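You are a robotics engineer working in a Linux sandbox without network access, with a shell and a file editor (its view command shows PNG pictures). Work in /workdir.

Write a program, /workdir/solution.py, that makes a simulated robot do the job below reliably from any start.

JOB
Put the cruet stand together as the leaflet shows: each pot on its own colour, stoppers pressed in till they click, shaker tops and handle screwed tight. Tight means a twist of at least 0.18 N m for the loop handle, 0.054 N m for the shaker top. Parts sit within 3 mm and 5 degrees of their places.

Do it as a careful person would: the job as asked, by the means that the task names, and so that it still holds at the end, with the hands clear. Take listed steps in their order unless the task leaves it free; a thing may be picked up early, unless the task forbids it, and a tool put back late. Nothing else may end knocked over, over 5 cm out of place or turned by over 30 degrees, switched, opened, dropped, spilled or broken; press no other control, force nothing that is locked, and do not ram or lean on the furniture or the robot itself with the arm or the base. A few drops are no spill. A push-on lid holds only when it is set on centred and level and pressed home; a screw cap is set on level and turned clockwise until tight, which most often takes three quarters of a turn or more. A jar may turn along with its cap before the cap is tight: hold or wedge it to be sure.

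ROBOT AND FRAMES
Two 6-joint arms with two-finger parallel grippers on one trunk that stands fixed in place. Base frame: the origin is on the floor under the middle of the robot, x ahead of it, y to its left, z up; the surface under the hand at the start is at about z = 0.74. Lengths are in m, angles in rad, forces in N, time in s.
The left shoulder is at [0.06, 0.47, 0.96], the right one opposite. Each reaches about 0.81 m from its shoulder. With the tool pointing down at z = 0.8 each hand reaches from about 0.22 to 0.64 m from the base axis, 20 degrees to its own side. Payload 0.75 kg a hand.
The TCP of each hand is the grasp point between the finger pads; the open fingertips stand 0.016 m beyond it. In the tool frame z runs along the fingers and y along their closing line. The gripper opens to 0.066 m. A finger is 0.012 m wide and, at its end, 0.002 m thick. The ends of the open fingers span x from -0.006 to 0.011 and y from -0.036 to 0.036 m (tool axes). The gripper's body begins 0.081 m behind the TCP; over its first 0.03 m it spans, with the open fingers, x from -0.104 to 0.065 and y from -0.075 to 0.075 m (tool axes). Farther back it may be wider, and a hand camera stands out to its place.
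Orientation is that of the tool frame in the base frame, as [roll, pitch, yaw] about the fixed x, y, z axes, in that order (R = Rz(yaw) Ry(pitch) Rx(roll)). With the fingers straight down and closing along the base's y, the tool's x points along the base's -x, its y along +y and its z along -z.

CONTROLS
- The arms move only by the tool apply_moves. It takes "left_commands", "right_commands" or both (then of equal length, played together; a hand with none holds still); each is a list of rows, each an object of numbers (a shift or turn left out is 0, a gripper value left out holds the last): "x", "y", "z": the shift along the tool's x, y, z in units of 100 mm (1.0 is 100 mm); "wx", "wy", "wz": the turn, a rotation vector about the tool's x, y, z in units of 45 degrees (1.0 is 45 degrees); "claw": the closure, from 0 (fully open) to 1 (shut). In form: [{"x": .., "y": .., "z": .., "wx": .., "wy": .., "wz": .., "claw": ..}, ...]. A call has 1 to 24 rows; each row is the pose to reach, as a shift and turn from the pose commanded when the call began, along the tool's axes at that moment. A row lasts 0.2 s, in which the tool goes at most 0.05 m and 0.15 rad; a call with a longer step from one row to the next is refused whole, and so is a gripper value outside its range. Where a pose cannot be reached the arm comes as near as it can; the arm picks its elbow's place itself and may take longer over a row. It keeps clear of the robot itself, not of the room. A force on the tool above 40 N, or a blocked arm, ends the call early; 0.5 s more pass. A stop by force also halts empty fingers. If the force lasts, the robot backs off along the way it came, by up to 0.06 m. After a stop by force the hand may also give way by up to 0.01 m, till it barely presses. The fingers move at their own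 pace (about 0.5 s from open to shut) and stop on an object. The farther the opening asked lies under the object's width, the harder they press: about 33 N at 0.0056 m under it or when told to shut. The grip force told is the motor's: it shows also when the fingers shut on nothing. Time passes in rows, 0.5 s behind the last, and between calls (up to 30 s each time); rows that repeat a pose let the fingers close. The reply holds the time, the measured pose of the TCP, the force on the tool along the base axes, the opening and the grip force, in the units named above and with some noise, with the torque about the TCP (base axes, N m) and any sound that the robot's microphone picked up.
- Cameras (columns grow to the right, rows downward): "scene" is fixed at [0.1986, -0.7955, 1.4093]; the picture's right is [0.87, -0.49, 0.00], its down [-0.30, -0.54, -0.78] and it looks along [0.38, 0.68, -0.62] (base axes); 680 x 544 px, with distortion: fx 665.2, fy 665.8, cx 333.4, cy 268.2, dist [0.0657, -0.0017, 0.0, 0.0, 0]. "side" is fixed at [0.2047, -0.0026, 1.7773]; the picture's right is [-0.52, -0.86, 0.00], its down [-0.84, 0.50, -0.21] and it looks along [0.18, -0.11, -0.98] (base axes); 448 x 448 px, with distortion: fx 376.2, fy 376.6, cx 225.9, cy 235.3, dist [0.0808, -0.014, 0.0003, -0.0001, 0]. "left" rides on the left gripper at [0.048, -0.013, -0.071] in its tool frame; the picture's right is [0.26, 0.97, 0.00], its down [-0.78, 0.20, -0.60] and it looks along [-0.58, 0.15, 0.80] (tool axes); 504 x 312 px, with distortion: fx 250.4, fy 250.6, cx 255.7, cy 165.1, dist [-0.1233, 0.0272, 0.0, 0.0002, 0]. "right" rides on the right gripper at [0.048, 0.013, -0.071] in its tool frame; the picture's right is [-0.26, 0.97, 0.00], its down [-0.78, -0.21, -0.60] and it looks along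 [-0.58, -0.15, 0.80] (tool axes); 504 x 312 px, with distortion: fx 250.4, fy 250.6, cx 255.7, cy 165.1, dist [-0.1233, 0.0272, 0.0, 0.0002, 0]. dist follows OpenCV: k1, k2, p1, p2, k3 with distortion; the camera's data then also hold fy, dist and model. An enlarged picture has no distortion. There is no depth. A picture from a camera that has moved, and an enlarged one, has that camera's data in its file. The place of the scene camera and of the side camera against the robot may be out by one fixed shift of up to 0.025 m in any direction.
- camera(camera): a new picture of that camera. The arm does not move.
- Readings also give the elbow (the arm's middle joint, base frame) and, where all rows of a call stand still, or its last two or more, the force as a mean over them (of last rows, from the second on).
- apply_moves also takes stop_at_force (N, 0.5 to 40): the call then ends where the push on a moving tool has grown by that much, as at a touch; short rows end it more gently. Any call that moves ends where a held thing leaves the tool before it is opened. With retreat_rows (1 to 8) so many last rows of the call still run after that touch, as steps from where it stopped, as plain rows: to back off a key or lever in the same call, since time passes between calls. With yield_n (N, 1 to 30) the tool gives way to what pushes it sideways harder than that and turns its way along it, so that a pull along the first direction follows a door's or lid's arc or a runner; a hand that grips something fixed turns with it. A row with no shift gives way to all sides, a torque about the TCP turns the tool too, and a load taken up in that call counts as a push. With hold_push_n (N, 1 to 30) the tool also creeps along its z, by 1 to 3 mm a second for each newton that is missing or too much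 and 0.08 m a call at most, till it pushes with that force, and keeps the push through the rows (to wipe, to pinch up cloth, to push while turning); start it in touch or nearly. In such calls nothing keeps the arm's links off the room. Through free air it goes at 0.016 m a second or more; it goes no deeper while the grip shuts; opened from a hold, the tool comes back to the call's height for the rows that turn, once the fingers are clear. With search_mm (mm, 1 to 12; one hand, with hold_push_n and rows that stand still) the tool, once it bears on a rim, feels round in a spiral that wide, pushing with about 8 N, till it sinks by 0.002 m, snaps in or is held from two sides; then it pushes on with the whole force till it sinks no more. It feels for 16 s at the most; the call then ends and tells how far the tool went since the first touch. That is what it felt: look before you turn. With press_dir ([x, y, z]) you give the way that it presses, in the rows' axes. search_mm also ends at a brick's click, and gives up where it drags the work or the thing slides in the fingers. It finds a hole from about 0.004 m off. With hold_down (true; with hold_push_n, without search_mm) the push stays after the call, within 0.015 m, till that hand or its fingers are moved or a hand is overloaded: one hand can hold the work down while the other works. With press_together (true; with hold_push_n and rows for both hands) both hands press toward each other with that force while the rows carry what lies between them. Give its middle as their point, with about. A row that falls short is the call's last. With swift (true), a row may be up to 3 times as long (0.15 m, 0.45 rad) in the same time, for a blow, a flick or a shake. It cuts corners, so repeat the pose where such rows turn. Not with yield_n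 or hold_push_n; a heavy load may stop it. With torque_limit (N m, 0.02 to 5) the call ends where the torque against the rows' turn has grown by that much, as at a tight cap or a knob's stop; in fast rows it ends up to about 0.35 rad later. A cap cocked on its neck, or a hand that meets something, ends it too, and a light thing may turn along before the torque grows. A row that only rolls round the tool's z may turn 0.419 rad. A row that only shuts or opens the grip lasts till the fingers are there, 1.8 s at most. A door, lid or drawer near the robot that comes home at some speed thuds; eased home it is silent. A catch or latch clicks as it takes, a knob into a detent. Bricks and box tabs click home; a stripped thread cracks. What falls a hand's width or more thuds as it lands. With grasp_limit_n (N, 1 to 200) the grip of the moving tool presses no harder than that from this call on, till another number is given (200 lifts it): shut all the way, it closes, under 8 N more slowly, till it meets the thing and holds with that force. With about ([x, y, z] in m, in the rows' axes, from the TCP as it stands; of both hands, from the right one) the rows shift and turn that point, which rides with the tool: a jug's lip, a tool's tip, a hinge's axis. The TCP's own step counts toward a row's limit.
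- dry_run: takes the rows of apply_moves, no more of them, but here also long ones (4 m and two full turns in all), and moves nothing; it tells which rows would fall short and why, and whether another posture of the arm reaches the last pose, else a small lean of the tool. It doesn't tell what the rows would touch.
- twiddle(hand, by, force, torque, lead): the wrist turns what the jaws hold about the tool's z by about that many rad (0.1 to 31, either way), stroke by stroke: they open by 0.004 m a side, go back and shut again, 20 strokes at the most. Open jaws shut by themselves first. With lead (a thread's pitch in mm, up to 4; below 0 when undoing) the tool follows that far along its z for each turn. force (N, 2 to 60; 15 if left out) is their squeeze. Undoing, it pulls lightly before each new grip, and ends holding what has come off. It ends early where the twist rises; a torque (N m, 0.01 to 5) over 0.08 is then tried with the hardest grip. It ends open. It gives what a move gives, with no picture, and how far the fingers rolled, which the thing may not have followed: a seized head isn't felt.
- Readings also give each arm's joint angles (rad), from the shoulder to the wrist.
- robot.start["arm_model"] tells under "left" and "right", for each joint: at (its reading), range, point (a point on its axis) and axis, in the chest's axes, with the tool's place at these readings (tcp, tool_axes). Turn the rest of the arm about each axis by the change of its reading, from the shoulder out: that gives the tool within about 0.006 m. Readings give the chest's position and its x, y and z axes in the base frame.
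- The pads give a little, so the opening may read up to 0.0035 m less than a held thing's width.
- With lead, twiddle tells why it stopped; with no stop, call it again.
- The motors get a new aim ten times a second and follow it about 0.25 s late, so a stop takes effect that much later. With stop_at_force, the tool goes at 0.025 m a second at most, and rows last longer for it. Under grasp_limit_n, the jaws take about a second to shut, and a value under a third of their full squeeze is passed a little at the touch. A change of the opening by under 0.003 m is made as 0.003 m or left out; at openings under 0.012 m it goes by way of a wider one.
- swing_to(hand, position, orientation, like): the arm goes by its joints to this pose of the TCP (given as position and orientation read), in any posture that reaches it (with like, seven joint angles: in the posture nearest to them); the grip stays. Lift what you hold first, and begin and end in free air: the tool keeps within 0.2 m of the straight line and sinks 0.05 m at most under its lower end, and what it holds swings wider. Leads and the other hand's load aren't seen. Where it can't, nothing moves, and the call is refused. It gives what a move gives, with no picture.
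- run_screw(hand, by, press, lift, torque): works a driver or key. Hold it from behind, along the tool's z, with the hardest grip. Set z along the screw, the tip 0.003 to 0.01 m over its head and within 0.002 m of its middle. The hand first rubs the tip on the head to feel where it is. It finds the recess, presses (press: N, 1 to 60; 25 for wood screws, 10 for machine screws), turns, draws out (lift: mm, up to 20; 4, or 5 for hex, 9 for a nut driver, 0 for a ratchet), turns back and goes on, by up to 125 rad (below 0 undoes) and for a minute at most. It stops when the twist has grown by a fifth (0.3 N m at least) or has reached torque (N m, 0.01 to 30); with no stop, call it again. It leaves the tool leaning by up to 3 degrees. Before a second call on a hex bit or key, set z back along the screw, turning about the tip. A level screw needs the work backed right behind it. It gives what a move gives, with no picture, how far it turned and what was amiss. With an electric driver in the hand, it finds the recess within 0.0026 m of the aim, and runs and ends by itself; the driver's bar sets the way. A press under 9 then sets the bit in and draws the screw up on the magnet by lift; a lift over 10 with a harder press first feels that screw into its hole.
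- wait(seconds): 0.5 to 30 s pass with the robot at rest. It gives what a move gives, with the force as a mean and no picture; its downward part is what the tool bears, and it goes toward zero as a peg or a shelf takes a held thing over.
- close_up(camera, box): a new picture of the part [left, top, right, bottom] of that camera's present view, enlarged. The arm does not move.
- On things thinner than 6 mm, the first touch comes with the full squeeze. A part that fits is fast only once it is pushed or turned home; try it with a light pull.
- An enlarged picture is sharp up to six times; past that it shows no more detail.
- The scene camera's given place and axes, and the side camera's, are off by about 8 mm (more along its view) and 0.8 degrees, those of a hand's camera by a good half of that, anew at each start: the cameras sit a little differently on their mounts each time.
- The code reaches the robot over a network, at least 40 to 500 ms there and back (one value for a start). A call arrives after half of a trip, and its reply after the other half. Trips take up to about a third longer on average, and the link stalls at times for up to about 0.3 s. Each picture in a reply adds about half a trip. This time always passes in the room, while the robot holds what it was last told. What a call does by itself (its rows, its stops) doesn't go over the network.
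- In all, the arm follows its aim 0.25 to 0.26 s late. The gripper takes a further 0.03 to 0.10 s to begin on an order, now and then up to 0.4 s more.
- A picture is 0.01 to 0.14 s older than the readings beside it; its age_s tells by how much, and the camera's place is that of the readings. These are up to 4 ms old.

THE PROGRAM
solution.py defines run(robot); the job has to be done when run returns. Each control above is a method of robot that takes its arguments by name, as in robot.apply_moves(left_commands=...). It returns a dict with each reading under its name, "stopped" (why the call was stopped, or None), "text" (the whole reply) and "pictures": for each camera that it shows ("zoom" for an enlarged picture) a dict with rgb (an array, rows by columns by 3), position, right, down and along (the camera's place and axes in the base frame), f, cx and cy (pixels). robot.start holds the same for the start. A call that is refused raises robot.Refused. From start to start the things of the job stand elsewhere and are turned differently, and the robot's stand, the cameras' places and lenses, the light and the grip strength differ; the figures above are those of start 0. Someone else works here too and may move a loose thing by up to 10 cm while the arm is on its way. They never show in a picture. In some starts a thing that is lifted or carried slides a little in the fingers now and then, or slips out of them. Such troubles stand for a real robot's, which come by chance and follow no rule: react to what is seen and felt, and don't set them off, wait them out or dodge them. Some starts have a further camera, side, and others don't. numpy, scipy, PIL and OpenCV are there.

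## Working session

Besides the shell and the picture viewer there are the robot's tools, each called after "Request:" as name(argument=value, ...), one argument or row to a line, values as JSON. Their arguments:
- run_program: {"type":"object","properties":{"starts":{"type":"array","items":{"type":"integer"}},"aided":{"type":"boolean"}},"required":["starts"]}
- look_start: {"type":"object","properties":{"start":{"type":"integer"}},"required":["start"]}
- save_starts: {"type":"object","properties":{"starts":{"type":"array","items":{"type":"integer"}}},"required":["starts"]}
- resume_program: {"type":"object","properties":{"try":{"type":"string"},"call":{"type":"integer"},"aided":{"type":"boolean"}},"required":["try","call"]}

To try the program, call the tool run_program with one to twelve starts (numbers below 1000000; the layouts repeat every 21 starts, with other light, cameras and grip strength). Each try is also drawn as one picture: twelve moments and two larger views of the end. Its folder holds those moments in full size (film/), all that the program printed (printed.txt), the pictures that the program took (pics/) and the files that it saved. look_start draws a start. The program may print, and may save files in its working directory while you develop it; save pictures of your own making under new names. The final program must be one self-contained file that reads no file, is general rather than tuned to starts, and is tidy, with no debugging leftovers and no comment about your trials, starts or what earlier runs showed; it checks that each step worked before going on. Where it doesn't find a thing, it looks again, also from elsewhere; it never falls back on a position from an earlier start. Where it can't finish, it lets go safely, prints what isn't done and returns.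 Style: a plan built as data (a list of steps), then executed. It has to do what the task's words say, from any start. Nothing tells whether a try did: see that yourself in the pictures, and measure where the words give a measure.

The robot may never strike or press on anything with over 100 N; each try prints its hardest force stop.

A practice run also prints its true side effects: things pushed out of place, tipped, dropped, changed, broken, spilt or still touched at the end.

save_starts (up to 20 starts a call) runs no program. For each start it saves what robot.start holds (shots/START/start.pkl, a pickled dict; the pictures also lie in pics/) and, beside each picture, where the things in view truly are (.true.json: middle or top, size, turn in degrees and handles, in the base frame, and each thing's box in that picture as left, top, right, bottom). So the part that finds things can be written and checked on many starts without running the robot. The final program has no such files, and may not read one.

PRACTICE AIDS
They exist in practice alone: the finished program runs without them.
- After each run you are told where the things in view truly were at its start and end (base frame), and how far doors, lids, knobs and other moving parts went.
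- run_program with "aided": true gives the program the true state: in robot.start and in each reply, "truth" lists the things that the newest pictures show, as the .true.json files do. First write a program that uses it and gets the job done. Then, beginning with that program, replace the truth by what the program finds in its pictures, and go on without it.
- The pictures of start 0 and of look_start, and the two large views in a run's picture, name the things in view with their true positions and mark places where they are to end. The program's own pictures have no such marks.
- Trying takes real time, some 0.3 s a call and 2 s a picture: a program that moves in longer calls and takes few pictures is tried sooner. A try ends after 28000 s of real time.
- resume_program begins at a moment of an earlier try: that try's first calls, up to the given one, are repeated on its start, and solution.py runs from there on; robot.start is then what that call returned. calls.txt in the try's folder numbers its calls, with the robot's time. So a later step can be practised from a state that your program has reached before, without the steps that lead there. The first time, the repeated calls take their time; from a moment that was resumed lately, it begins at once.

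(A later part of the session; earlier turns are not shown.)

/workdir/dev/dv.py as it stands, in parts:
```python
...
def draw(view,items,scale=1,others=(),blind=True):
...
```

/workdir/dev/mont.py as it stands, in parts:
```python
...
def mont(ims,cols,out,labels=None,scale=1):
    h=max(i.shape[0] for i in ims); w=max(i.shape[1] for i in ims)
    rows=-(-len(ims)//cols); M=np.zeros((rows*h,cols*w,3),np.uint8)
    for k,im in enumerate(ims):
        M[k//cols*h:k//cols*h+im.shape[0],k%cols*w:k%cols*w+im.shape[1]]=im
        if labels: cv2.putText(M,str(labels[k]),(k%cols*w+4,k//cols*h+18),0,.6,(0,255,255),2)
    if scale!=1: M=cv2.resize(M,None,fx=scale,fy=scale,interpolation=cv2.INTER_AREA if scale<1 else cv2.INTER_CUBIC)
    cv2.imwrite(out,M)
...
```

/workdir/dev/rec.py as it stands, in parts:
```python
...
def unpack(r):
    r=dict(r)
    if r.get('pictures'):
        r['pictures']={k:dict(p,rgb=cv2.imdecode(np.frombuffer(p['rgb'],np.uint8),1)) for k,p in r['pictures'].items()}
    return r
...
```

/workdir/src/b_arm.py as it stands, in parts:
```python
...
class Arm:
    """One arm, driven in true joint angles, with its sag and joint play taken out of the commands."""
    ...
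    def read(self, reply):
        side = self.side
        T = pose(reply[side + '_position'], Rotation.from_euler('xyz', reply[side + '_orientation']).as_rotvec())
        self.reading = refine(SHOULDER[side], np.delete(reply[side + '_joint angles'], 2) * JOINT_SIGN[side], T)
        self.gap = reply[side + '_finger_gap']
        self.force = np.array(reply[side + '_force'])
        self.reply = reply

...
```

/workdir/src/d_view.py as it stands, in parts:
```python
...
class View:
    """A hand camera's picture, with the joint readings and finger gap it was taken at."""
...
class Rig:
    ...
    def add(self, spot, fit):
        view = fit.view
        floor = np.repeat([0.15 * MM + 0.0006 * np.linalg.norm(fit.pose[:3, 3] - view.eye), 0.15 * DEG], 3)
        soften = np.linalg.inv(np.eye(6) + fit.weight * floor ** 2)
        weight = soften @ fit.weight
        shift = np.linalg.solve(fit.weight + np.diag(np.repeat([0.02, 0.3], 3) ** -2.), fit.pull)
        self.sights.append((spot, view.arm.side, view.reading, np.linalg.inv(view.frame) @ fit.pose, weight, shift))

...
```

```bash
cd /workdir; cat src/d_view.py
```

```text
from c_shape import *


# -------------------------------------------------------------------- vision

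class View:
    """A hand camera's picture, with the joint readings and finger gap it was taken at."""

    def __init__(self, picture, arm, reading=None):
        self.arm, self.gap = arm, arm.gap
        self.rgb = picture['rgb']
        self.size = np.array(self.rgb.shape[1::-1])
        self.focal = np.array([picture['f'], picture.get('fy', picture['f'])])
        self.centre = np.array([picture['cx'], picture['cy']])
        self.bend = np.array(picture.get('dist', (0, 0))[:2])
        told = camera_frame(picture) @ np.linalg.inv(arm.told_mount)
        self.reading = refine(SHOULDER[arm.side], arm.reading, told) if reading is None else reading
        self.refresh()

    def refresh(self):
        self.tool = self.arm.place(self.reading + self.arm.offset)
        self.frame = self.tool @ self.arm.mount
        self.eye = self.frame[:3, 3]
        self.blind = np.zeros(self.size[::-1], np.uint8)
        for sign in (1, -1):
            corners = carry(self.tool, (FINGER_SKIN + (0, self.gap / 2, 0)) * (1, sign, 1))
            ahead = (corners - self.eye) @ self.frame[:3, 2] > 0.015
            hull = cv2.convexHull(self.project(corners[ahead]).astype(np.int32))
            cv2.fillConvexPoly(self.blind, hull, 1)
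            cv2.polylines(self.blind, [hull], True, 1, int(self.focal[0] * 0.022))
        return self

    def project(self, points):
        q = (points - self.eye) @ self.frame[:3, :3]
        flat = q[..., :2] / np.maximum(q[..., 2:], 1e-3)
        r2 = np.minimum((flat ** 2).sum(-1, keepdims=True), 2)
        return flat * (1 + self.bend[0] * r2 + self.bend[1] * r2 ** 2) * self.focal + self.centre

    def pixel(self, point):
        """The length that a pixel spans at this point."""
        return max((point - self.eye) @ self.frame[:3, 2], 0.02) / self.focal[0]

    def clear(self, uv, border=3):
        """Which pixels lie in the picture and off the fingers."""
        cell = np.clip(uv, 0, self.size - 1).astype(int)
        inside = ((uv >= border) & (uv < self.size - 1 - border)).all(-1)
        return inside & (self.blind[cell[..., 1], cell[..., 0]] == 0)

    def tones(self, shiny):
        """The picture with colour stressed over brightness; for polished metal, hardly anything but colour."""
        if shiny:
            mix = np.array([(-260, 350, -90), (-50, -50, 100), (3, 3, 3)], np.float32)
            return cv2.transform(np.log(cv2.GaussianBlur(self.rgb.astype(np.float32), (0, 0), 0.6) + 20), mix)
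        return cv2.transform(self.rgb.astype(np.float32), 2 * np.eye(3) - 1.4 / 3)

    def unhidden(self, points, others):
        free = np.ones(len(points), bool)
        for shape, T in others:
            rays, middle = unit(points - self.eye), carry(T, shape.middle[None])[0] - self.eye
            near = np.flatnonzero(free & (middle @ middle - (rays @ middle) ** 2 < shape.radius ** 2))
            if len(near):
                back = np.linalg.inv(T)
                free[near] = ~shape.hides(carry(back, self.eye[None])[0], carry(back, points[near]))
        return free

    def outline(self, shape, T, others=()):
        points, tangents = shape.outline((self.eye - T[:3, 3]) @ T[:3, :3], T[2, :3])
        free = self.unhidden(carry(T, points), others)
        return points[free], tangents[free]

    def trace(self, T, points, tangents):
        """Pixels and edge normals of an outline."""
        uv = self.project(carry(T, points))
        return uv, unit(self.project(carry(T, points + 0.1 * MM * tangents)) - uv)[:, ::-1] * (1, -1)

    def motion(self, T, points):
        """How the points' pixels move with the six freedoms of T."""
        moved = carry(T @ nudge(np.eye(6) * 1e-5), points)
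        return np.moveaxis(self.project(moved) - self.project(carry(T, points)), 0, -1) / 1e-5


def sample(image, uv):
    return cv2.remap(image, uv.astype(np.float32), None, cv2.INTER_LINEAR, borderMode=cv2.BORDER_REPLICATE)


def edge_field(image):
    """Each pixel's edge direction as a doubled angle, of length near 1 on a clear edge."""
    smooth = cv2.GaussianBlur(image.astype(np.float32), (0, 0), 0.8)
    gx, gy = cv2.Sobel(smooth, -1, 1, 0, scale=1 / 8), cv2.Sobel(smooth, -1, 0, 1, scale=1 / 8)
    xx, yy, xy = (cv2.transform(a * b, np.ones((1, 3))) for a, b in ((gx, gx), (gy, gy), (gx, gy)))
    return np.dstack([xx - yy, 2 * xy]) / (xx + yy + 40)[..., None]


def slide(view, shape, poses, spread, reach, others=()):
    """Shift each pose's outline over the picture by up to reach; returns (score, pose), best first."""
    middle = carry(poses[0], shape.middle[None])
    pixel = view.pixel(middle[0])
    scale = min(1, pixel / max(0.6 * MM, shape.radius / 60))
    size, shift = int(shape.radius / pixel * scale * 1.35) + 4, int(reach / pixel * scale) + 1
    origin = view.project(middle)[0]
    line = np.arange(-size - shift, size + shift + 1) / scale
    grid = np.dstack(np.meshgrid(line, line)) + origin
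    patch = sample(cv2.GaussianBlur(view.tones(shape.shiny), (0, 0), 0.45 / scale), grid)
    clear = view.clear(grid).astype(np.float32)
    field = cv2.GaussianBlur(edge_field(patch) * clear[..., None], (0, 0), 0.8)
    found = []
    for T in poses:
        points, tangents = view.outline(shape, T, others)
        if len(points) < 12:
            continue
        uv, normal = view.trace(T, points, tangents)
        col, row = np.clip(np.round((uv - origin) * scale).astype(int) + size, 0, 2 * size).T
        stencil, angle = np.zeros((2 * size + 1, 2 * size + 1, 3), np.float32), 2 * heading(normal)
        np.add.at(stencil, (row, col), np.stack([np.cos(angle), np.sin(angle), 1 + 0 * angle], 1))
        shown = cv2.matchTemplate(clear, stencil[..., 2].copy(), cv2.TM_CCORR)
        score = cv2.matchTemplate(field, stencil[..., :2].copy(), cv2.TM_CCORR) / (0.7 * shown + 0.3 * len(uv))
        _, best, _, where = cv2.minMaxLoc(score)
        want, anchor = view.project(carry(T, shape.middle[None]))[0] + (np.array(where) - shift) / scale, T
        for _ in range(3):
            J = view.motion(anchor, shape.middle[None])[0] * spread
            miss = want - view.project(carry(anchor, shape.middle[None]))[0]
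            anchor = anchor @ nudge(spread * (J.T @ np.linalg.solve(J @ J.T + 1e-3 * np.eye(2), miss)))
        found.append((best, anchor))
    return sorted(found, key=lambda entry: -entry[0])


def nearest_edges(image, uv, normal, reach, blur):
    """Distance along each normal to the most likely edge, and how clear that edge is (0 to 1)."""
    pace = blur / 2
    t = np.arange(-int(reach / pace) - 6, int(reach / pace) + 7) * pace
    tangent = normal[:, ::-1] * (1, -1)
    across = uv[:, None] + normal[:, None] * t[:, None]
    left, middle, right = (sample(image, across + tangent[:, None] * k * blur) for k in (-1.5, 0, 1.5))
    slope = ndimage.gaussian_filter1d((left + middle + right) / 3, 1.6, axis=1, order=1) * 2
    askew = np.linalg.norm(ndimage.gaussian_filter1d(right - left, 1.6, axis=1), axis=2) / 3
    strength = np.linalg.norm(slope, axis=2)
    inner = strength[:, 1:-1]
    peak = (inner > strength[:, :-2]) & (inner >= strength[:, 2:]) & (np.abs(t[1:-1]) <= reach)
    clarity = inner ** 2 / (inner ** 2 + 2 * askew[:, 1:-1] ** 2 + 12)
    merit = peak * clarity * inner ** 0.4 * np.exp(-(t[1:-1] / reach) ** 2)
    rows, best = np.arange(len(uv)), merit.argmax(1)
    a, b, c = (strength[rows, best + k] for k in range(3))
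    offset = t[best + 1] + pace * np.clip(0.5 * (a - c) / np.minimum(a - 2 * b + c, -1e-6), -0.5, 0.5)
    return offset, (peak * clarity)[rows, best]


class Fit:
    """A shape's pose drawn onto the edges of a picture, held near a prior of the given spread."""

    def __init__(self, view, shape, T, spread, others=(), prior=None, reach=2.5 * MM):
        prior, image = T if prior is None else prior, view.tones(shape.shiny)
        pixel = view.pixel(carry(T, shape.middle[None])[0])
        blur, finest = max(1, 0.22 * MM / pixel), max(2.2, 0.55 * MM / pixel)
        self.view, self.pose, self.support, self.share, self.weight = view, T, 0, 0, np.zeros((6, 6))
        for turn, span in enumerate(np.geomspace(max(reach / pixel, finest), finest, 6)):
            if turn % 3 == 0:
                points, tangents = view.outline(shape, T)
                free = view.unhidden(carry(T, points), others)
            uv, normal = view.trace(T, points, tangents)
            use = free & view.clear(uv)
            if use.sum() < 12:
                return
            offset, clarity = nearest_edges(image, uv[use], normal[use], span, blur)
            J = np.einsum('nij,ni->nj', view.motion(T, points[use]), normal[use])
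            noise = (span / 3) ** 2 * max(1, use.sum() / 40)
            change, drift = np.zeros(6), gap_between(prior, T)
            for _ in range(4):
                weight = clarity / (1 + ((offset - J @ change) / (0.45 * span)) ** 2) ** 2 / noise
                normal_matrix, pull = J.T * weight @ J, J.T * weight @ offset
                change = np.linalg.solve(normal_matrix + np.diag(spread ** -2.), pull - drift / spread ** 2)
            T = T @ nudge(change)
        self.pose, self.weight, self.pull = T, normal_matrix, pull - normal_matrix @ change
        self.share = use.mean()
        self.support = np.mean(clarity * np.exp(-((offset - J @ change) / (0.7 * finest)) ** 2))
        self.detail = points[use], uv[use], normal[use], offset - J @ change, weight * noise, J


# --------------------------------------------------------------- calibration

class Spot:
    """Where a thing lies, for as long as it is not moved."""

    def __init__(self, T, spread):
        self.pose, self.prior, self.spread = T, T, np.array(spread, float)
        self.doubt = np.diag(self.spread ** 2)


class Rig:
    """Joint offsets, camera mounts and all spots, solved together from every fit so far."""

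    def __init__(self, arms):
        self.arms, self.sights = arms, []
        # Errors that turn the hand leave the TCP nearly in place, so some of them go together.
        ties = np.eye(15)
        ties[0, 3], ties[6, [1, 2, 4]], ties[7, 3], ties[8, [1, 2]] = 0.315, (-0.18, -0.35, -0.2), 0.04, -0.26
        spread = np.r_[np.array([0.15, 0.3, 0.4, 3.5, 2.5, 3.5]) * DEG, np.array([1.3, 1.7, 1.4, 4, 4, 7]) * MM,
                       [0.35 * DEG] * 3]
        self.prior = np.kron(np.eye(2), ties.T / spread ** 2 @ ties)
        self.doubt = np.linalg.inv(self.prior)

    def add(self, spot, fit):
        view = fit.view
        floor = np.repeat([0.15 * MM + 0.0006 * np.linalg.norm(fit.pose[:3, 3] - view.eye), 0.15 * DEG], 3)
        soften = np.linalg.inv(np.eye(6) + fit.weight * floor ** 2)
        weight = soften @ fit.weight
        shift = np.linalg.solve(fit.weight + np.diag(np.repeat([0.02, 0.3], 3) ** -2.), fit.pull)
        self.sights.append((spot, view.arm.side, view.reading, np.linalg.inv(view.frame) @ fit.pose, weight, shift))

    def solve(self, rounds=2):
        spots = list({id(sight[0]): sight[0] for sight in self.sights}.values())
        index = np.array([spots.index(sight[0]) for sight in self.sights])
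        sides, readings, seen, weights, shifts = (np.array([sight[k] for sight in self.sights]) for k in range(1, 6))
        poses, priors = np.array([s.pose for s in spots]), np.array([s.prior for s in spots])
        firmness = np.array([s.spread for s in spots]) ** -2.
        for _ in range(rounds):
            J, miss = np.zeros((len(index), 6, 30)), np.zeros((len(index), 6))
            for k, arm in enumerate(self.arms):
                own = np.flatnonzero(sides == arm.side)
                if len(own):
                    tool, axes, points = forward(arm.shoulder, readings[own] + arm.offset)
                    camera, T = tool @ arm.mount, poses[index[own]]
                    lens = np.swapaxes(camera[:, :3, :3], 1, 2)
                    turn = np.concatenate([axes, 0 * lens, 0 * lens, lens], 1)
                    pivot = np.concatenate([points, np.repeat(camera[:, None, :3, 3], 9, 1)], 1)
                    move = np.cross(turn, T[:, None, :3, 3] - pivot)
                    move[:, 6:9], move[:, 9:12] = np.eye(3), lens
                    twist = np.concatenate([move @ T[:, :3, :3], turn @ T[:, :3, :3]], 2)
                    J[own, :, 15 * k:15 * k + 15] = -np.swapaxes(twist, 1, 2)
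                    miss[own] = gap_between(camera @ seen[own], T) - shifts[own]
            errors, drift = np.concatenate([arm.errors for arm in self.arms]), gap_between(priors, poses)
            trust = np.ones(len(index))
            for _ in range(5):
                W = weights * trust[:, None, None]
                WJ, Wm = W @ J, np.einsum('nij,nj->ni', W, miss)
                own, link, pull = firmness[:, :, None] * np.eye(6), np.zeros((len(spots), 6, 30)), firmness * drift
                for total, terms in ((own, W), (link, WJ), (pull, Wm)):
                    np.add.at(total, index, terms)
                own = np.linalg.inv(own)
                through = (own @ link).reshape(-1, 30)
                self.doubt = np.linalg.inv(J.reshape(-1, 30).T @ WJ.reshape(-1, 30) + self.prior
                                           - link.reshape(-1, 30).T @ through)
                change = -self.doubt @ (J.reshape(-1, 30).T @ Wm.ravel() + self.prior @ errors
                                        - through.T @ pull.ravel())
                moves = -np.einsum('nij,nj->ni', own, pull + link @ change)
                left = miss + J @ change + moves[index]
                self.misfit = np.einsum('ni,nij,nj->n', left, weights, left)
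                trust = 1 / (1 + self.misfit / 10)
            poses = poses @ nudge(moves)
            for arm, part in zip(self.arms, change.reshape(2, -1)):
                arm.errors += part
        for spot, T, doubt in zip(spots, poses, own):
            spot.pose, spot.doubt = T, doubt
```

```bash
cd /workdir; cat src/e_plan.py src/f_bench.py src/g_hands.py
```

```text
from d_view import *


# ------------------------------------------------------------------ planning

class Thing:
    """A part of the kit or of its surroundings; pose is None while it is not known where it is."""

    def __init__(self, name, kind, colour):
        self.name, self.kind, self.colour, self.shape = name, kind, colour, SHAPES[kind]
        self.pose = None
        self.fitted = False

    @property
    def middle(self):
        return carry(self.pose, self.shape.middle[None])[0]


def block(xs, ys, zs):
    return np.stack(np.meshgrid(xs, ys, zs), -1).reshape(-1, 3) * MM


BODY_SKIN = np.vstack([block((-19, 19), np.linspace(-75, 75, 9), (-76, -110)),
                       block((0,), np.linspace(-66, 66, 8), (-76,)),
                       block((38, 62), (-22, 0, 22), (-68, -100)),
                       block((-104, -83, -62, -41), (-24, 0, 24), (-81,)),
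                       block((-104,), (-24, 24), (-105, -130)),
                       block((-40, 40), (-40, 40), (-135, -170, -210))])
TRUNK = rod((0, 0, 0), (0, 0, 1500), 150)


def hand_skin(gap):
    """Points on the gripper, and the distance that each is to keep."""
    finger = FINGER_SKIN + (0, gap / 2, 0)
    points = np.vstack([finger, finger * (1, -1, 1), BODY_SKIN])
    return points, np.interp(points[:, 2], (-0.1, -0.06, 0.01), (0.008, 0.002, 0))


def solids_of(shape, T):
    return np.hstack([carry(T, shape.solids[:, :3]), shape.solids[:, 3:6] @ T[:3, :3].T, shape.solids[:, 6:]])


def room(points, keep, solids, horizon=0.04):
    """For each set of points (sets x points x 3), how far it stays from the solids, up to horizon."""
    flat = points.reshape(-1, 3)
    free = np.full(len(flat), horizon)
    for start, axis, (r0, z0, dr, dz) in zip(solids[:, :3], solids[:, 3:6], solids[:, 6:]):
        middle, extent = start + axis * (z0 + dz / 2), np.abs(axis) * dz / 2 + max(r0, r0 + dr) + horizon
        near = np.flatnonzero(np.abs(flat[:, 0] - middle[0]) < extent[0])
        near = near[(np.abs(flat[near, 1:] - middle[1:]) < extent[1:]).all(1)]
        if len(near):
            away = flat[near] - middle
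            z = away @ axis
            side = np.sqrt(np.abs((away * away).sum(1) - z * z)) - r0 - dr * np.clip(z / dz + 0.5, 0, 1)
            end = np.abs(z) - dz / 2
            distance = np.where((side > 0) & (end > 0), np.hypot(side, end), np.maximum(side, end))
            free[near] = np.minimum(free[near], distance)
    return (free.reshape(points.shape[:-1]) - keep).min(-1)


def ease(q):
    """How far the joints are from their limits, from a stretched elbow and from a straight wrist."""
    limits = np.minimum(q - JOINT_LOW, JOINT_HIGH - q).min(-1)
    return np.minimum(limits, np.minimum(q[..., 2] - 0.6, q[..., 4] - 0.3))


def burden(arm, tools, gap, solids, rise=0.03):
    """Cost of standing at each of these tool poses; infinite where the arm cannot or the hand would touch."""
    q = arm.solve(tools)
    margin = np.minimum(ease(q), ease(arm.solve(raised(tools, rise))))
    cost = np.full(margin.shape, np.inf)
    able = margin > 0
    skin, keep = hand_skin(gap)
    points = carry(tools[able], skin)
    clearance = room(points, keep, solids, 0.025)
    over_table = (points[..., 2] - 2 * keep).min(-1) - TABLE
    cost[able] = np.where((clearance > 0) & (over_table > 0.8 * MM),
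                          1.5 * np.exp(-margin[able] / 0.15) + 3 * np.exp(-np.abs(clearance) / 0.003)
                          + 0.05 * q[able][..., 3] ** 2 + 0.02 * q[able][..., 5] ** 2, np.inf)
    return cost


def route(arm, goal, solids, load=np.zeros((0, 3))):
    """Joint angles that lead from where the arm is to goal, up, over and down again."""
    skin, keep = hand_skin(arm.gap)
    skin, keep = np.vstack([skin, load]), np.r_[keep, np.zeros(len(load))]

    def clearance(q):
        points = carry(arm.place(q), skin)
        return np.minimum(room(points, keep, solids), points[..., 2].min(-1) - TABLE)

    def ladder(q):
        rungs = [q]
        for above in arm.solve(raised(arm.place(q), np.arange(1, 6) * 0.028)):
            if ease(above) < -0.05 or np.abs(above - rungs[-1]).max() > 0.5:
                break
            rungs.append(above)
        return rungs + [rungs[-1] - (0, 0.1 * k, 0, 0, 0, 0) for k in range(1, 8)]

    up, down = ladder(arm.q), ladder(goal)
    for i, j in sorted(np.ndindex(len(up), len(down)), key=lambda pair: sum(pair) + 0.2 * abs(pair[0] - pair[1])):
        ends = clearance(np.array([up[i], down[j]]))
        skin_travel = np.linalg.norm(np.diff(carry(arm.place([up[i], down[j]]), skin), axis=0), axis=2).max()
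        length = max(skin_travel, 0.15 * np.abs(up[i] - down[j]).max())
        share = np.linspace(0, 1, int(length / 0.012) + 3)
        wanted = np.minimum(0.022, np.minimum(min(ends[0], 0.022) + 0.5 * length * share,
                                              min(ends[1], 0.022) + 0.5 * length * (1 - share)) - 2 * MM)
        if ends.min() > 0 and (clearance(up[i] + share[:, None] * (down[j] - up[i])) > wanted).all():
            return np.array(up[1:i + 1] + down[j::-1])
    raise Trouble('there is no free way for the %s arm' % arm.side)
from e_plan import *

KIT = (('base', 'base', 'metal'), ('collar', 'collar', 'metal'), ('gallery', 'gallery', 'metal'),
       ('oil cruet', 'cruet', 'green'), ('vinegar cruet', 'cruet', 'brown'), ('sauce cruet', 'cruet', 'red'),
       ('oil stopper', 'stopper', 'green'), ('vinegar stopper', 'stopper', 'brown'),
       ('sauce stopper', 'stopper', 'red'), ('salt shaker', 'shaker', 'white'), ('pepper shaker', 'shaker', 'black'),
       ('first top', 'top', 'metal'), ('second top', 'top', 'metal'), ('crock', 'crock', 'yellow'),
       ('liner', 'liner', 'blue'), ('lid', 'lid', 'yellow'), ('handle', 'handle', 'metal'), ('rest', 'rest', 'wood'))
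PARKED = (0.25, -15, 1.08, 0, 0)


def station(arm, distance, azimuth, height, tilt, roll):
    """Joint angles for a tool pose given around the shoulder, in degrees and mirrored for the left arm."""
    mirror = 1 if arm.side == 'right' else -1
    azimuth = mirror * azimuth * DEG
    point = SHOULDER[arm.side] * (1, 1, 0) + (distance * np.cos(azimuth), distance * np.sin(azimuth), height)
    return arm.solve(tool_pose(point, azimuth, tilt * DEG, mirror * roll * DEG))


class Bench:
    """The arms, what is known of the things on the table, and the ways to look at them."""

    def __init__(self, robot):
        self.robot = robot
        self.arms = [Arm(robot, side) for side in SHOULDER]
        self.rig = Rig(self.arms)
        self.things = {name: Thing(name, kind, colour) for name, kind, colour in KIT}
        self.base = self.things['base']
        self.obstacles = [TRUNK]
        self.dice = np.random.default_rng(0)

    def standing(self, *skip):
        held = [arm.load for arm in self.arms]
        return [t for t in self.things.values() if t.pose is not None and t not in skip and t not in held]

    def solids(self, *skip):
        return np.vstack(self.obstacles + [solids_of(t.shape, t.pose) for t in self.standing(*skip)])

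    def others(self, arm, *skip):
        shown = [(t.shape, t.pose) for t in self.standing(*skip)]
        return shown + ([(arm.load.shape, arm.tool @ arm.hold)] if arm.load and arm.load not in skip else [])

    def go(self, arm, goal, **options):
        load = carry(arm.hold, arm.load.shape.skin) if arm.load else np.zeros((0, 3))
        stopped = arm.follow(route(arm, goal, self.solids(), load), **options)
        if stopped:
            raise Trouble('the %s arm was stopped on its way: %s' % (arm.side, stopped))

    def park(self, arm):
        goal = station(arm, *PARKED)
        if np.abs(goal - arm.q).max() > 0.15:
            self.go(arm, goal)

    def photo(self, arm, points, border=0.0):
        """An enlarged picture that takes in these points."""
        arm.call('wait', seconds=0.5)
        lens = View(arm.first_picture, arm, arm.reading)
        uv, pad = lens.project(points), border / lens.pixel(points.mean(0)) + 3
        low, high = np.clip(uv.min(0) - pad, 0, lens.size), np.clip(uv.max(0) + pad, 0, lens.size)
        half = np.maximum((high - low) / 2, 24)
        middle = np.clip((low + high) / 2, half, lens.size - half)
        box = np.round(np.r_[middle - half, middle + half]).astype(int).tolist()
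        return View(self.robot.close_up(camera=arm.side, box=box)['pictures']['zoom'], arm)

    def viewpoints(self, arm, point, distance, count=1500):
        """Joint angles from which the camera has the point in free sight, and what each costs."""
        draw = self.dice.uniform
        tools = tool_pose(np.zeros((count, 3)), heading(point - arm.shoulder) + draw(-1.3, 1.3, count),
                          draw(0, 1, count) ** 2, draw(-np.pi, np.pi, count))
        sight = arm.mount[:3, :3] @ unit((0, -0.26, 1))
        aim = arm.mount[:3, 3] + sight * draw(0.9, 1.15, (count, 1)) * distance
        tools[:, :3, 3] = point - np.einsum('nij,nj->ni', tools[:, :3, :3], aim)
        tools = tools[(tools[:, :3, :3] @ sight)[:, 2] < -0.55]
        cost = burden(arm, raised(tools, -0.02), arm.gap + 0.02, self.solids(), 0.02)
        return arm.solve(tools[np.isfinite(cost)]), cost[np.isfinite(cost)]
from f_bench import *

GRIP = {'base': (45, 8), 'collar': (20, 20), 'gallery': (16.5, 21), 'cruet': (100, 22), 'stopper': (25.5, 20),
        'shaker': (46, 36), 'top': (9, 36), 'crock': (46, 36), 'liner': (49.5, 36), 'lid': (20, 14),
        'handle': (80, 13)}
AZIMUTHS = np.arange(36) * 10 * DEG
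ON_TABLE = np.array([3 * MM, 3 * MM, 0.5 * MM, 0.004, 0.004, 0.001])


def log(*a):
    pass


def grasp_poses(kind, azimuth, tilt, depth):
    """Tool poses in the thing's frame, with the fingertips this deep beyond the gripped point."""
    return tool_pose(GRIP[kind][0] * MM * EZ, azimuth, tilt) @ pose((-1.2 * MM, 0, depth - 0.016))


class Hands(Bench):

    def plan(self, thing, start, goal, arms=None):
        """The cheapest way to carry a thing from one pose to another: cost, arm, grasp in the thing's frame."""
        width, upright = GRIP[thing.kind][1] * MM, lean(start) < 20 * DEG
        solids, best = self.solids(thing), (np.inf, None, None)
        if upright:
            azimuths, tilts, depths = AZIMUTHS, np.arange(-45, 61, 15) * DEG, (7 * MM, 5 * MM)
        else:
            azimuths = heading(-start[2, :2]) + np.array([0, 180, -15, 15, 165, 195]) * DEG
            tilts, depths = np.array([-90, -75, -60, -45, -30, 30, 45, 60, 75, 90]) * DEG, (7 * MM, 4.5 * MM, 2.5 * MM)
        for arm in arms or self.arms:
            for depth in depths:
                grasps = grasp_poses(thing.kind, azimuths, tilts[:, None], depth)
                cost = burden(arm, start @ grasps, width + 0.012, solids)
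                if np.isfinite(cost).any():
                    turned = grasps if thing.kind == 'gallery' else grasp_poses(thing.kind, AZIMUTHS, tilts[:, None], depth)
                    put = burden(arm, goal @ turned, width + 0.006, solids)
                    cost += put if thing.kind == 'gallery' else put.min(1, keepdims=True)
                    cost += (tilts[:, None] / ((40 if upright else 90) * DEG)) ** 2 + (7 * MM - depth) / (8 * MM)
                    if cost.min() < best[0]:
                        best = cost.min(), arm, grasps[np.unravel_index(cost.argmin(), cost.shape)]
        return best

    def measure(self, arm, thing, spread, reach, view=None):
        view = view or self.photo(arm, carry(thing.pose, thing.shape.skin), reach)
        shape = thing.shape.polished() if thing.kind == 'handle' else thing.shape
        others = self.others(arm, thing)
        found = slide(view, shape, [thing.pose], spread * (1, 1, 1, 0, 0, 0), reach, others)
        start = found[0][1] if found else thing.pose
        fit = Fit(view, shape, start, spread, others, thing.pose, 1.5 * MM)
        self.robot.note('fit', name=thing.name, pose=fit.pose, prior=thing.pose, errors=arm.errors.copy(), q=arm.reading, gap=arm.gap, side=arm.side, others=[(t.kind, t.pose) for t in self.standing(thing)])
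        log('measure', thing.name, 'sup %.2f share %.2f' % (fit.support, fit.share), (fit.pose - thing.pose)[:3, 3] * 1e3, gap_between(thing.pose, fit.pose)[3:] / DEG)
        return fit

    def backed_off(self, arm, tool, distance=0.06):
        """The tool drawn back along its fingers."""
        for share in (1, 0.7, 0.4):
            back = tool @ pose(-distance * share * EZ)
            if ease(arm.solve(back)) > -0.03:
                break
        return back

    def pick(self, thing, arm, grasp):
        width = GRIP[thing.kind][1] * MM
        arm.jaws(width + 0.016)
        self.go(arm, arm.solve(self.backed_off(arm, thing.pose @ grasp)))
        spread = ON_TABLE * (1, 1, 1, 1, 1, 30 if thing.kind in ('base', 'gallery') else 1)
        if lean(thing.pose) > 20 * DEG:
            spread = np.array([1 * MM, 3 * MM, 3 * MM, 0.08, 0.02, 0.03 if thing.kind == 'handle' else 0.001])
        fit = self.measure(arm, thing, spread, 8 * MM)
        if fit.support < 0.4:
            raise Trouble('the %s is not where it was' % thing.name)
        thing.pose = fit.pose
        tool = thing.pose @ grasp
        arm.line(tool @ pose(-0.018 * EZ))
        arm.line(tool, step=0.01)
        miss = arm.settle(tool, (0, 0, 0.01), 1 * MM, 2)
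        arm.jaws(0)
        arm.load, arm.hold = thing, np.linalg.inv(arm.tool) @ thing.pose
        log('pick', thing.name, arm.side, 'miss', miss * 1e3, 'gap', arm.gap * 1e3, 'hold', arm.hold[:3, 3] * 1e3, 'tilt', lean(tool) / DEG)
        arm.line(raised(arm.tool, 0.025))

    def in_hand(self, arm):
        thing = arm.load
        view = self.photo(arm, carry(arm.tool @ arm.hold, thing.shape.skin), 3 * MM)
        thing.pose = view.tool @ arm.hold
        fit = self.measure(arm, thing, np.array([1.5 * MM, 1.5 * MM, 1 * MM, 0.02, 0.02, 0.02 if thing.kind in ('base', 'gallery', 'handle') else 0.001]), 2 * MM, view)
        if fit.support > 0.4:
            arm.hold = np.linalg.inv(view.tool) @ fit.pose

    def put(self, arm, seat, entry, host=None):
        """Set the held thing at seat; entry is the height above it at which the two first meet."""
        thing = arm.load
        width = GRIP[thing.kind][1] * MM
        turns = spin(EZ, np.zeros(1) if thing.kind in ('gallery', 'base') else AZIMUTHS)
        cost = burden(arm, seat @ turns @ np.linalg.inv(arm.hold), width + 0.006, self.solids())
        seat = seat @ turns[cost.argmin()]
        self.go(arm, arm.solve(raised(seat @ np.linalg.inv(arm.hold), entry + 0.03)))
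        arm.line(raised(seat @ np.linalg.inv(arm.hold), entry + 0.012))
        self.in_hand(arm)
        if host:
            fit = self.measure(arm, host, ON_TABLE * (1, 1, 1, 1, 1, 20 if host.kind in ('base', 'gallery') else 1), 3 * MM)
            if fit.support > 0.4:
                seat, host.pose = fit.pose @ np.linalg.inv(host.pose) @ seat, fit.pose
        goal = seat @ np.linalg.inv(arm.hold)
        arm.line(raised(goal, entry + 0.005))
        miss = arm.settle(raised(goal, entry + 0.003), arm.hold[:3, 3])
        log('put', thing.name, 'cost %.1f' % cost.min(), 'tilt', lean(goal) / DEG, 'miss', miss * 1e3)
        arm.line(raised(goal, -0.004), step=0.006)
        log('  down', (arm.tool @ arm.hold - seat)[:3, 3] * 1e3, arm.force)
        arm.relax()
        log('  relaxed', (arm.tool @ arm.hold - seat)[:3, 3] * 1e3, arm.force)
        if (arm.tool @ arm.hold - seat)[2, 3] > 3 * MM:
            arm.line(raised(goal, entry + 0.012))
            raise Trouble('the %s did not go in' % thing.name)
        thing.pose = seat
        return seat

    def let_go(self, arm, gap=None):
        thing, arm.load = arm.load, None
        arm.jaws(GRIP[thing.kind][1] * MM + 0.008)
        log('  opened', (arm.tool @ arm.hold - thing.pose)[:3, 3] * 1e3)
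        arm.line(self.backed_off(arm, arm.tool))
        self.measure(arm, thing, ON_TABLE * (1, 1, 4, 5, 5, 30 if thing.kind in ('base', 'gallery') else 1), 3 * MM)
```

```bash
cd /workdir; cat dev/xp.py dev/rec.py dev/dv.py dev/fits.py dev/calls.py dev/lay.py; cat solution.py
```

```text
"""dev harness: truth-initialised bench"""
import sys,os; sys.path[:0]=['/workdir/src','/workdir/dev']
from f_bench import *; from rec import Rec
import pickle,time
np.set_printoptions(precision=2,suppress=True,linewidth=220)
START=int(os.getcwd().split('start')[-1]) if 'start' in os.getcwd() else -1
NAMES={'cruet base':'base','spacer collar':'collar','ring gallery':'gallery','mustard crock':'crock','mustard liner':'liner','mustard lid':'lid','loop handle':'handle','shaker top':'first top'}
_log=None
def log(*a):
    global _log
    _log=_log or open('log.txt','a'); print(*a,file=_log,flush=True)
def layout_truth(s):
    import dv,rec
    L=rec.read(dv.RUNS[21+s%21]); truth={}
    for l in L:
        for t in l[2].get('truth',[]): truth[NAMES.get(t['name'],t['name'])]=t
    return truth
KINDS={n:k for n,k,c in KIT}
def tpose(t): return pose([*t['centre'][:2],TABLE],[0,0,(t['yaw']+90)*DEG])
def calibrate(b,T0):
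    spot=Spot(T0,[.05,.05,.0003,.002,.002,.2]); sh=SHAPES['base']; views=[]; base=T0[:3,3]+[0,0,.017]
    for a in b.arms:
        a.line(raised(a.tool,max(0,1.02-a.tool[2,3])),.04); a.follow(station(a,*PARKED))
    for a in b.arms:
        Q,cost=b.viewpoints(a,base,.3,4000); T=a.place(Q); Q=Q[(T[:,2,3]>.9)&(T[:,0,3]<base[0]-.03)&(np.abs(Q[:,3])<1.4)]
        pick=[int(Q[:,5].argmax())]
        while len(pick)<6: pick.append(int(np.linalg.norm((Q[:,None]-Q[pick])*[3,1,1,1.5,1.5,1],axis=2).min(1).argmax()))
        up=lambda q:q-[0,.25,0,0,0,0]
        for k,i in enumerate(sorted(pick,key=lambda i:Q[i,5]*(1 if a.side=='left' else -1))):
            a.follow([up(a.q),up(Q[i]),Q[i]],rest=1); k=min(k,3)
            v=b.photo(a,carry(spot.pose,sh.skin),(.04,.025,.012,.008)[k]); views.append(v)
            spread=np.repeat([[.02,.06],[.012,.04],[.006,.02],[.004,.012]][k],3)
            ray=np.linalg.inv(spot.pose)[:3,:3]@unit(spot.pose[:3,3]-v.eye)
            c=slide(v,sh,[spot.pose@pose(turn=ray*x) for x in ((-.07,0,.07) if k<2 else (0,))],spread*[1,1,1,.01,.01,.01],.04)
            f=Fit(v,sh,c[0][1],spread,reach=5*MM); f=Fit(v,sh,f.pose,spread,prior=c[0][1]); b.rig.add(spot,f); b.rig.solve()
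        a.follow([up(a.q),station(a,*PARKED)])
    for it in range(2):
        b.rig.sights=[]
        for v in views:
            f=Fit(v.refresh(),sh,spot.pose,np.repeat([.004,.012],3),reach=2*MM); b.rig.add(spot,f)
        b.rig.solve()
    log('cal misfit',b.rig.misfit,'err',(spot.pose-T0)[:3,3]*1e3); b.base.pose=spot.pose
def truth_bench(robot):
    r=Rec(robot); b=Bench(r); tr=layout_truth(START); b.truth=tr
    calibrate(b,tpose(tr['base']))
    for n,t in tr.items():
        if n in b.things and n!='base' and t['tilt']==0: b.things[n].pose=tpose(t)
    return b
import g_hands; from g_hands import *
def log(*a):
    global _log
    _log=_log or open('log.txt','a'); print('[%d %.0f]'%(REC[0].n,REC[0].clock) if REC else '',*a,file=_log,flush=True)
g_hands.log=log; REC=[]
def save(b,tag):
    r=b.robot; b.robot=None
    for a in b.arms: a.robot=None
    shapes={t.name:t.shape for t in b.things.values()}
    for t in b.things.values(): t.shape=None
    pickle.dump(b,open(f'state_{r.n}.pkl','wb')); b.robot=r; log('STATE',tag)
    for a in b.arms: a.robot=r
    for t in b.things.values(): t.shape=shapes[t.name]
def load(robot,run,n):
    b=pickle.load(open(f'/workdir/runs/{run}_start{START}/state_{n}.pkl','rb')); r=Rec(robot); r.n=n; REC[:]=[r]; b.robot=r
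    for a in b.arms: a.robot=r
    for t in b.things.values(): t.shape=SHAPES[t.kind]
    return b
def truth_bench(robot,cls=Hands):
    r=Rec(robot); REC[:]=[r]; b=cls(r); tr=layout_truth(START); b.truth=tr
    calibrate(b,tpose(tr['base']))
    for n,t in tr.items():
        if n in b.things and n!='base' and t['tilt']==0: b.things[n].pose=tpose(t)
    b.obstacles+=[rod((780,y,740),(860,y,940),25) for y in range(-500,500,40)]
    return b
def retruth(b,name):
    r=b.robot.camera(camera='scene'); T={NAMES.get(t['name'],t['name']):t for t in r['truth']}
    log('truth',name,T.get(name) and [T[name][k] for k in ('centre','yaw','tilt')])
    return T.get(name)
"""recording proxy + log reader"""
import pickle, time, numpy as np, cv2
def _pack(r):
    r=dict(r)
    if r.get('pictures'):
        r['pictures']={k:dict(p,rgb=cv2.imencode('.png',p['rgb'],[cv2.IMWRITE_PNG_COMPRESSION,1])[1].tobytes()) for k,p in r['pictures'].items()}
    return r
def unpack(r):
    r=dict(r)
    if r.get('pictures'):
        r['pictures']={k:dict(p,rgb=cv2.imdecode(np.frombuffer(p['rgb'],np.uint8),1)) for k,p in r['pictures'].items()}
    return r
class Rec:
    def __init__(s,robot):
        s._r=robot; s.start=robot.start; s.Refused=robot.Refused; s._f=open('rec.pkl','wb'); s.n=0; s.truth=robot.start.get('truth'); s.clock=0
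        pickle.dump(('start',{},_pack(robot.start)),s._f)
    def note(s,tag,**k): pickle.dump(('note',dict(k,tag=tag),{}),s._f); s._f.flush()
    def __getattr__(s,name):
        def f(**k):
            try: r=getattr(s._r,name)(**k)
            except s.Refused as e:
                pickle.dump((name,k,{'refused':str(e)}),s._f); s._f.flush(); raise
            s.n+=1; s.clock=r.get('clock',s.clock); s.truth=r.get('truth',s.truth)
            pickle.dump((name,k,_pack(r)),s._f); s._f.flush(); return r
        return f
def read(run):
    import glob
    f=open(glob.glob(f'/workdir/runs/{run}/rec.pkl')[0],'rb'); out=[]
    while True:
        try: out.append(pickle.load(f))
        except Exception: return out
import sys; sys.path[:0]=['/workdir/src','/workdir/dev']
from d_view import *; import rec; from mont import mont
np.set_printoptions(precision=2,suppress=True,linewidth=220)
RUNS={s:f'009_start{s}' if s<32 else f'010_start{s}' for s in range(21,42)}
def dataset(s):
    L=rec.read(RUNS[s]); st=L[0][2]; arms={h:Arm(type('R',(),dict(start=st)),h) for h in SHOULDER}; rig=Rig(list(arms.values())); out={'survey':[],'cal':[]}
    for i,l in enumerate(L):
        if l[0]=='note' and l[1]['tag'] in out:
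            n=l[1]; pics=[list(rec.unpack(m[2])['pictures'].values())[0] for m in L[i+1:i+(6 if n['tag']=='survey' else 3)]]
            a=arms[n['side']]; a.reading=n['q']; a.gap=n['gap']; out[n['tag']].append([View(p,a) for p in pics])
    truth={}
    for l in L:
        for t in l[2].get('truth',[]): truth[(t['name'],round(t['centre'][0],2),round(t['centre'][1],2))]=t
    return rig,out,list(truth.values())
def draw(view,items,scale=1,others=(),blind=True):
    im=view.rgb[:,:,::-1].copy()
    if blind: im[cv2.morphologyEx(view.blind,cv2.MORPH_GRADIENT,np.ones((2,2)))>0]=(0,200,255)
    im=cv2.resize(im,None,fx=scale,fy=scale,interpolation=cv2.INTER_CUBIC)
    for shape,T in items:
        P,_=view.outline(shape,T,others)
        for u in (view.project(carry(T,P))+.5)*scale-.5:
            if abs(u).max()<1e4: cv2.circle(im,tuple(int(round(a*8)) for a in u),6,(255,0,255),-1,cv2.LINE_AA,3)
    return im
def closeups(run):
    L=rec.read(run); st=rec.unpack(L[0][2]); out=[]
    for i,l in enumerate(L):
        if l[0]=='note' and l[1]['tag']=='close':
            n=l[1]; a=Arm(type('R',(),dict(start=st)),n['side']); a.errors=n['errors']+(run[:3]=='011')*.0007*np.eye(15)[8]; a.reading=n['q']; a.gap=n['gap']
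            out.append((n['name'],View(rec.unpack(L[i+1][2])['pictures']['zoom'],a)))
    return out
def fitto(im,w=400):
    k=w/max(im.shape[:2]); return cv2.resize(im,None,fx=k,fy=k,interpolation=cv2.INTER_AREA if k<1 else cv2.INTER_CUBIC)
"""fits.py run first count : montage of logged fits"""
from dv import *
def fits(run):
    L=rec.read(run); out=[]; pic=None
    for i,l in enumerate(L):
        if l[0]=='close_up': pic=l[2]; n_call=i
        if l[0]=='note' and l[1]['tag']=='fit': out.append((l[1],pic))
    return out
def view_of(n,pic):
    p=rec.unpack(pic)['pictures']['zoom']; a=Arm.__new__(Arm); a.side=n['side']; a.errors=n['errors']; a.reading=n['q']; a.gap=n['gap']; a.told_mount=n.get('told'); 
    if a.told_mount is None: a.told_mount=np.linalg.inv(forward(SHOULDER[a.side],a.reading)[0])@camera_frame(p)
    return View(p,a)
if __name__=='__main__':
    import xp
    F=fits(sys.argv[1]); sel=sys.argv[2:]; idx=[]
    for s in sel:
        if s[0].isdigit() or s[0]=='-': idx+=list(range(len(F)))[slice(*[int(x) if x else None for x in s.split(':')])] if ':' in s else [int(s)]
        else: idx+=[i for i,(n,p) in enumerate(F) if s in n['name']]
    ims=[]
    for i in idx[:16]:
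        n,pic=F[i]; v=view_of(n,pic); sh=SHAPES[xp.KINDS.get(n['name'],n['name'])]; sh=sh.polished() if n.get('shiny') else sh
        ims.append(draw(v,[(sh,n['pose'])],1,[(SHAPES[k],T) for k,T in n['others']]))
    mont(ims,3 if len(ims)<13 else 4,'tmp/m.png',['%d %s'%(i,F[i][0]['name']) for i in idx[:16]],scale=1 if len(ims)<13 else .8); print(len(F))
from dv import *
L=[l for l in rec.read(sys.argv[1]) if l[0]!='note']; n0=int(sys.argv[4]) if len(sys.argv)>4 else 0
for i in range(int(sys.argv[2]),int(sys.argv[3])):
    if i-n0>=len(L): break
    name,k,r=L[i-n0]
    if name in('close_up','camera'): continue
    h='left' if 'left_commands' in k or k.get('hand')=='left' else 'right'; rows=k.get(h+'_commands',[{}]); last=rows[-1]
    print(i,name[:5],h[0],len(rows),np.array([last.get(c,0) for c in 'xyz'])*100,'wz %.0f'%(last.get('wz',0)*45),{a:b for a,b in k.items() if 'comm' not in a},'p',np.array(r[h+'_position'])*1e3,'F',r[h+'_force'],'M',r[h+'_torque'],'g %.1f'%(r[h+'_finger_gap']*1e3),r['stopped'] or '',[x for x in r['text'].split('\n') if not x.startswith(('left','right','chest','clock','stopped'))])
from dv import *; import xp,c_shape
ims=[]
for s in map(int,sys.argv[1:]):
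    im=np.full((330,560,3),255,np.uint8); px=lambda p:(int((.56-p[1])*500),int((.85-p[0])*500))
    for h,S in SHOULDER.items(): cv2.circle(im,px(S),int(.55*500),(200,200,200),1)
    for n,t in xp.layout_truth(s).items():
        if n not in xp.KINDS: continue
        c=t['centre']; col={'oil':(0,150,0),'vin':(30,70,130),'sau':(0,0,255),'cro':(0,200,230),'lid':(0,200,230),'lin':(255,0,0)}.get(n[:3],(60,60,60))
        if n=='handle':
            d=np.array([np.cos((t['yaw']-90)*DEG),np.sin((t['yaw']-90)*DEG),0]); cv2.line(im,px(c-d*.07),px(c+d*.03),col,3); cv2.circle(im,px(c+d*.046),12,col,2)
        else: cv2.circle(im,px(c),int(t['size'][1]*250),col,-1 if 'stop' in n else 2)
        if n=='base': cv2.line(im,px(c),px(c+.08*np.array([np.cos((t['yaw']+90)*DEG),np.sin((t['yaw']+90)*DEG),0])),(30,70,130),2)
    cv2.putText(im,str(s),(5,20),0,.7,(0,0,0),2); cv2.rectangle(im,(0,0),(559,329),0); ims.append(im)
mont(ims,4,'tmp/m.png',scale=.75)
import sys; sys.path[:0]=['/workdir/src','/workdir/dev']
from xp import *
def move(b,thing,seatf,entry,host=None):
    for k in range(3):
        try:
            if not any(a.load for a in b.arms):
                t=retruth(b,thing.name)
                if t and np.linalg.norm(np.array(t['centre'][:2])-thing.pose[:2,3])>.006: thing.pose=tpose(t); log('MOVED')
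                c,arm,g=b.plan(thing,thing.pose,seatf()); log('plan',thing.name,c,arm and arm.side)
                if arm is None: return
                for a in b.arms:
                    if a is not arm: b.park(a)
                b.pick(thing,arm,g)
            b.put(arm,seatf(),entry,host); b.let_go(arm); retruth(b,thing.name); save(b,thing.name); return
        except Trouble as e: log('TROUBLE',e)
    raise Trouble('gave up')
def run(robot):
    b=truth_bench(robot); r=b.robot; a=b.arms[1]; T=b.things; save(b,'cal')
    spot={0:(.47,-.13),18:(.445,-.085)}[START%21]
    if START%21==0:
        a.jaws(0); P=tool_pose([*spot,TABLE+.016],.7); b.go(a,a.solve(raised(P,.03))); a.line(raised(P,.01)); a.line(raised(P,.004),step=.005); a.settle(raised(P,.004))
        log('touch',(a.tool-P)[:3,3]*1e3,a.force)
        for k in range(8):
            a.rows([[0,0,.002,0,0,0]]*3); log('  cmd',-2*k+2,(a.tool-P)[:3,3]*1e3,a.force,a.reply['stopped'])
        for k in range(4):
            a.rows([[0,0,-.004,0,0,0]]*3); log('  up',(a.tool-P)[:3,3]*1e3,a.force)
        a.rows([[0,0,0,0,0,0]]*12,hold_push_n=10); log('push',(a.tool-P)[:3,3]*1e3,a.force,a.reply['text'][-300:])
        a.call('wait',seconds=1); log('after',(a.tool-P)[:3,3]*1e3,a.force)
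        a.line(raised(P,.04)); log('lift',(a.tool-raised(P,.04))[:3,3]*1e3,a.force)
    yaw=heading(np.array([*spot,0])-a.shoulder); B=b.base
    y0=heading(B.pose[:3,0])
    move(b,B,lambda:pose([*spot,TABLE],[0,0,y0]),0)
    retruth(b,'base')
    g=min((grasp_poses('base',z,0,.007) for z in AZIMUTHS),key=lambda g:burden(a,np.array([B.pose@g,pose([*spot,TABLE],[0,0,yaw])@g]),.02,b.solids(B)).sum())
    b.pick(B,a,g); b.put(a,pose([*spot,TABLE],[0,0,yaw]),0); b.let_go(a); retruth(b,'base'); save(b,'turned')
    at=lambda x,y,z:(lambda:B.pose@pose(np.array([x,y,z])*MM))
    move(b,T['collar'],at(0,0,12),.062,B); move(b,T['gallery'],at(0,0,42),.032,B)
    for n in ('vinegar cruet','oil cruet','sauce cruet','salt shaker','pepper shaker'):
        x,y,_=around(WELLS.index(T[n].colour)); move(b,T[n],at(x,y,14),.036,B)
```

View /workdir/start0/pics/000_scene.png

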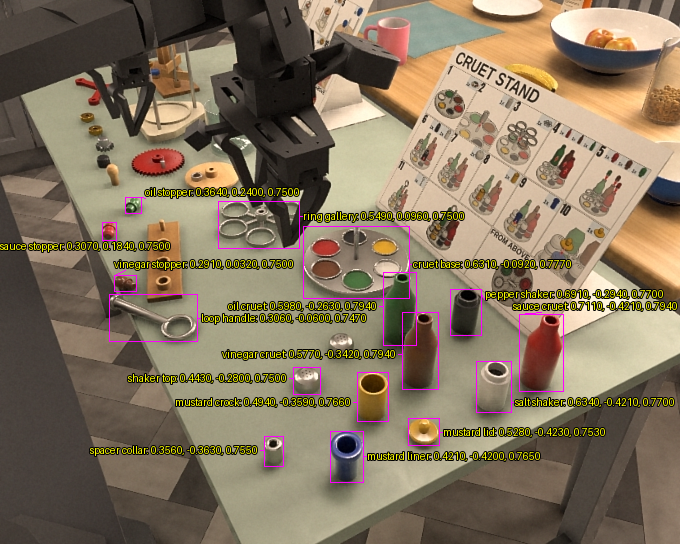

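```bash
cd /workdir; cat > dev/fing.py <<'E'
from dv import *
import c_shape
ims=[]
for run,want in (('009_start21',None),('012_start63',None)):
    L=rec.read(run); st=rec.unpack(L[0][2])
    for side in ('left','right'):
        if run[:3]=='012' and side=='left': continue
        a=Arm(type('R',(),dict(start=st)),side)
        seen=set()
        for l in L:
            if l[2].get('pictures') and side in l[2]['pictures'] and side+'_finger_gap' in l[2]:
                g=round(l[2][side+'_finger_gap']*100)
                if g in seen: continue
                seen.add(g); a.read(l[2]); v=View(rec.unpack(l[2])['pictures'][side],a)
                im=draw(v,[],1); ims.append(im); print(run,side,a.gap)
mont(ims[:6],3,'tmp/m.png')
E
OMP_NUM_THREADS=1 python3 dev/fing.py
```

```text
009_start21 left 0.0659
009_start21 right 0.0659
012_start63 right 0.0659
```

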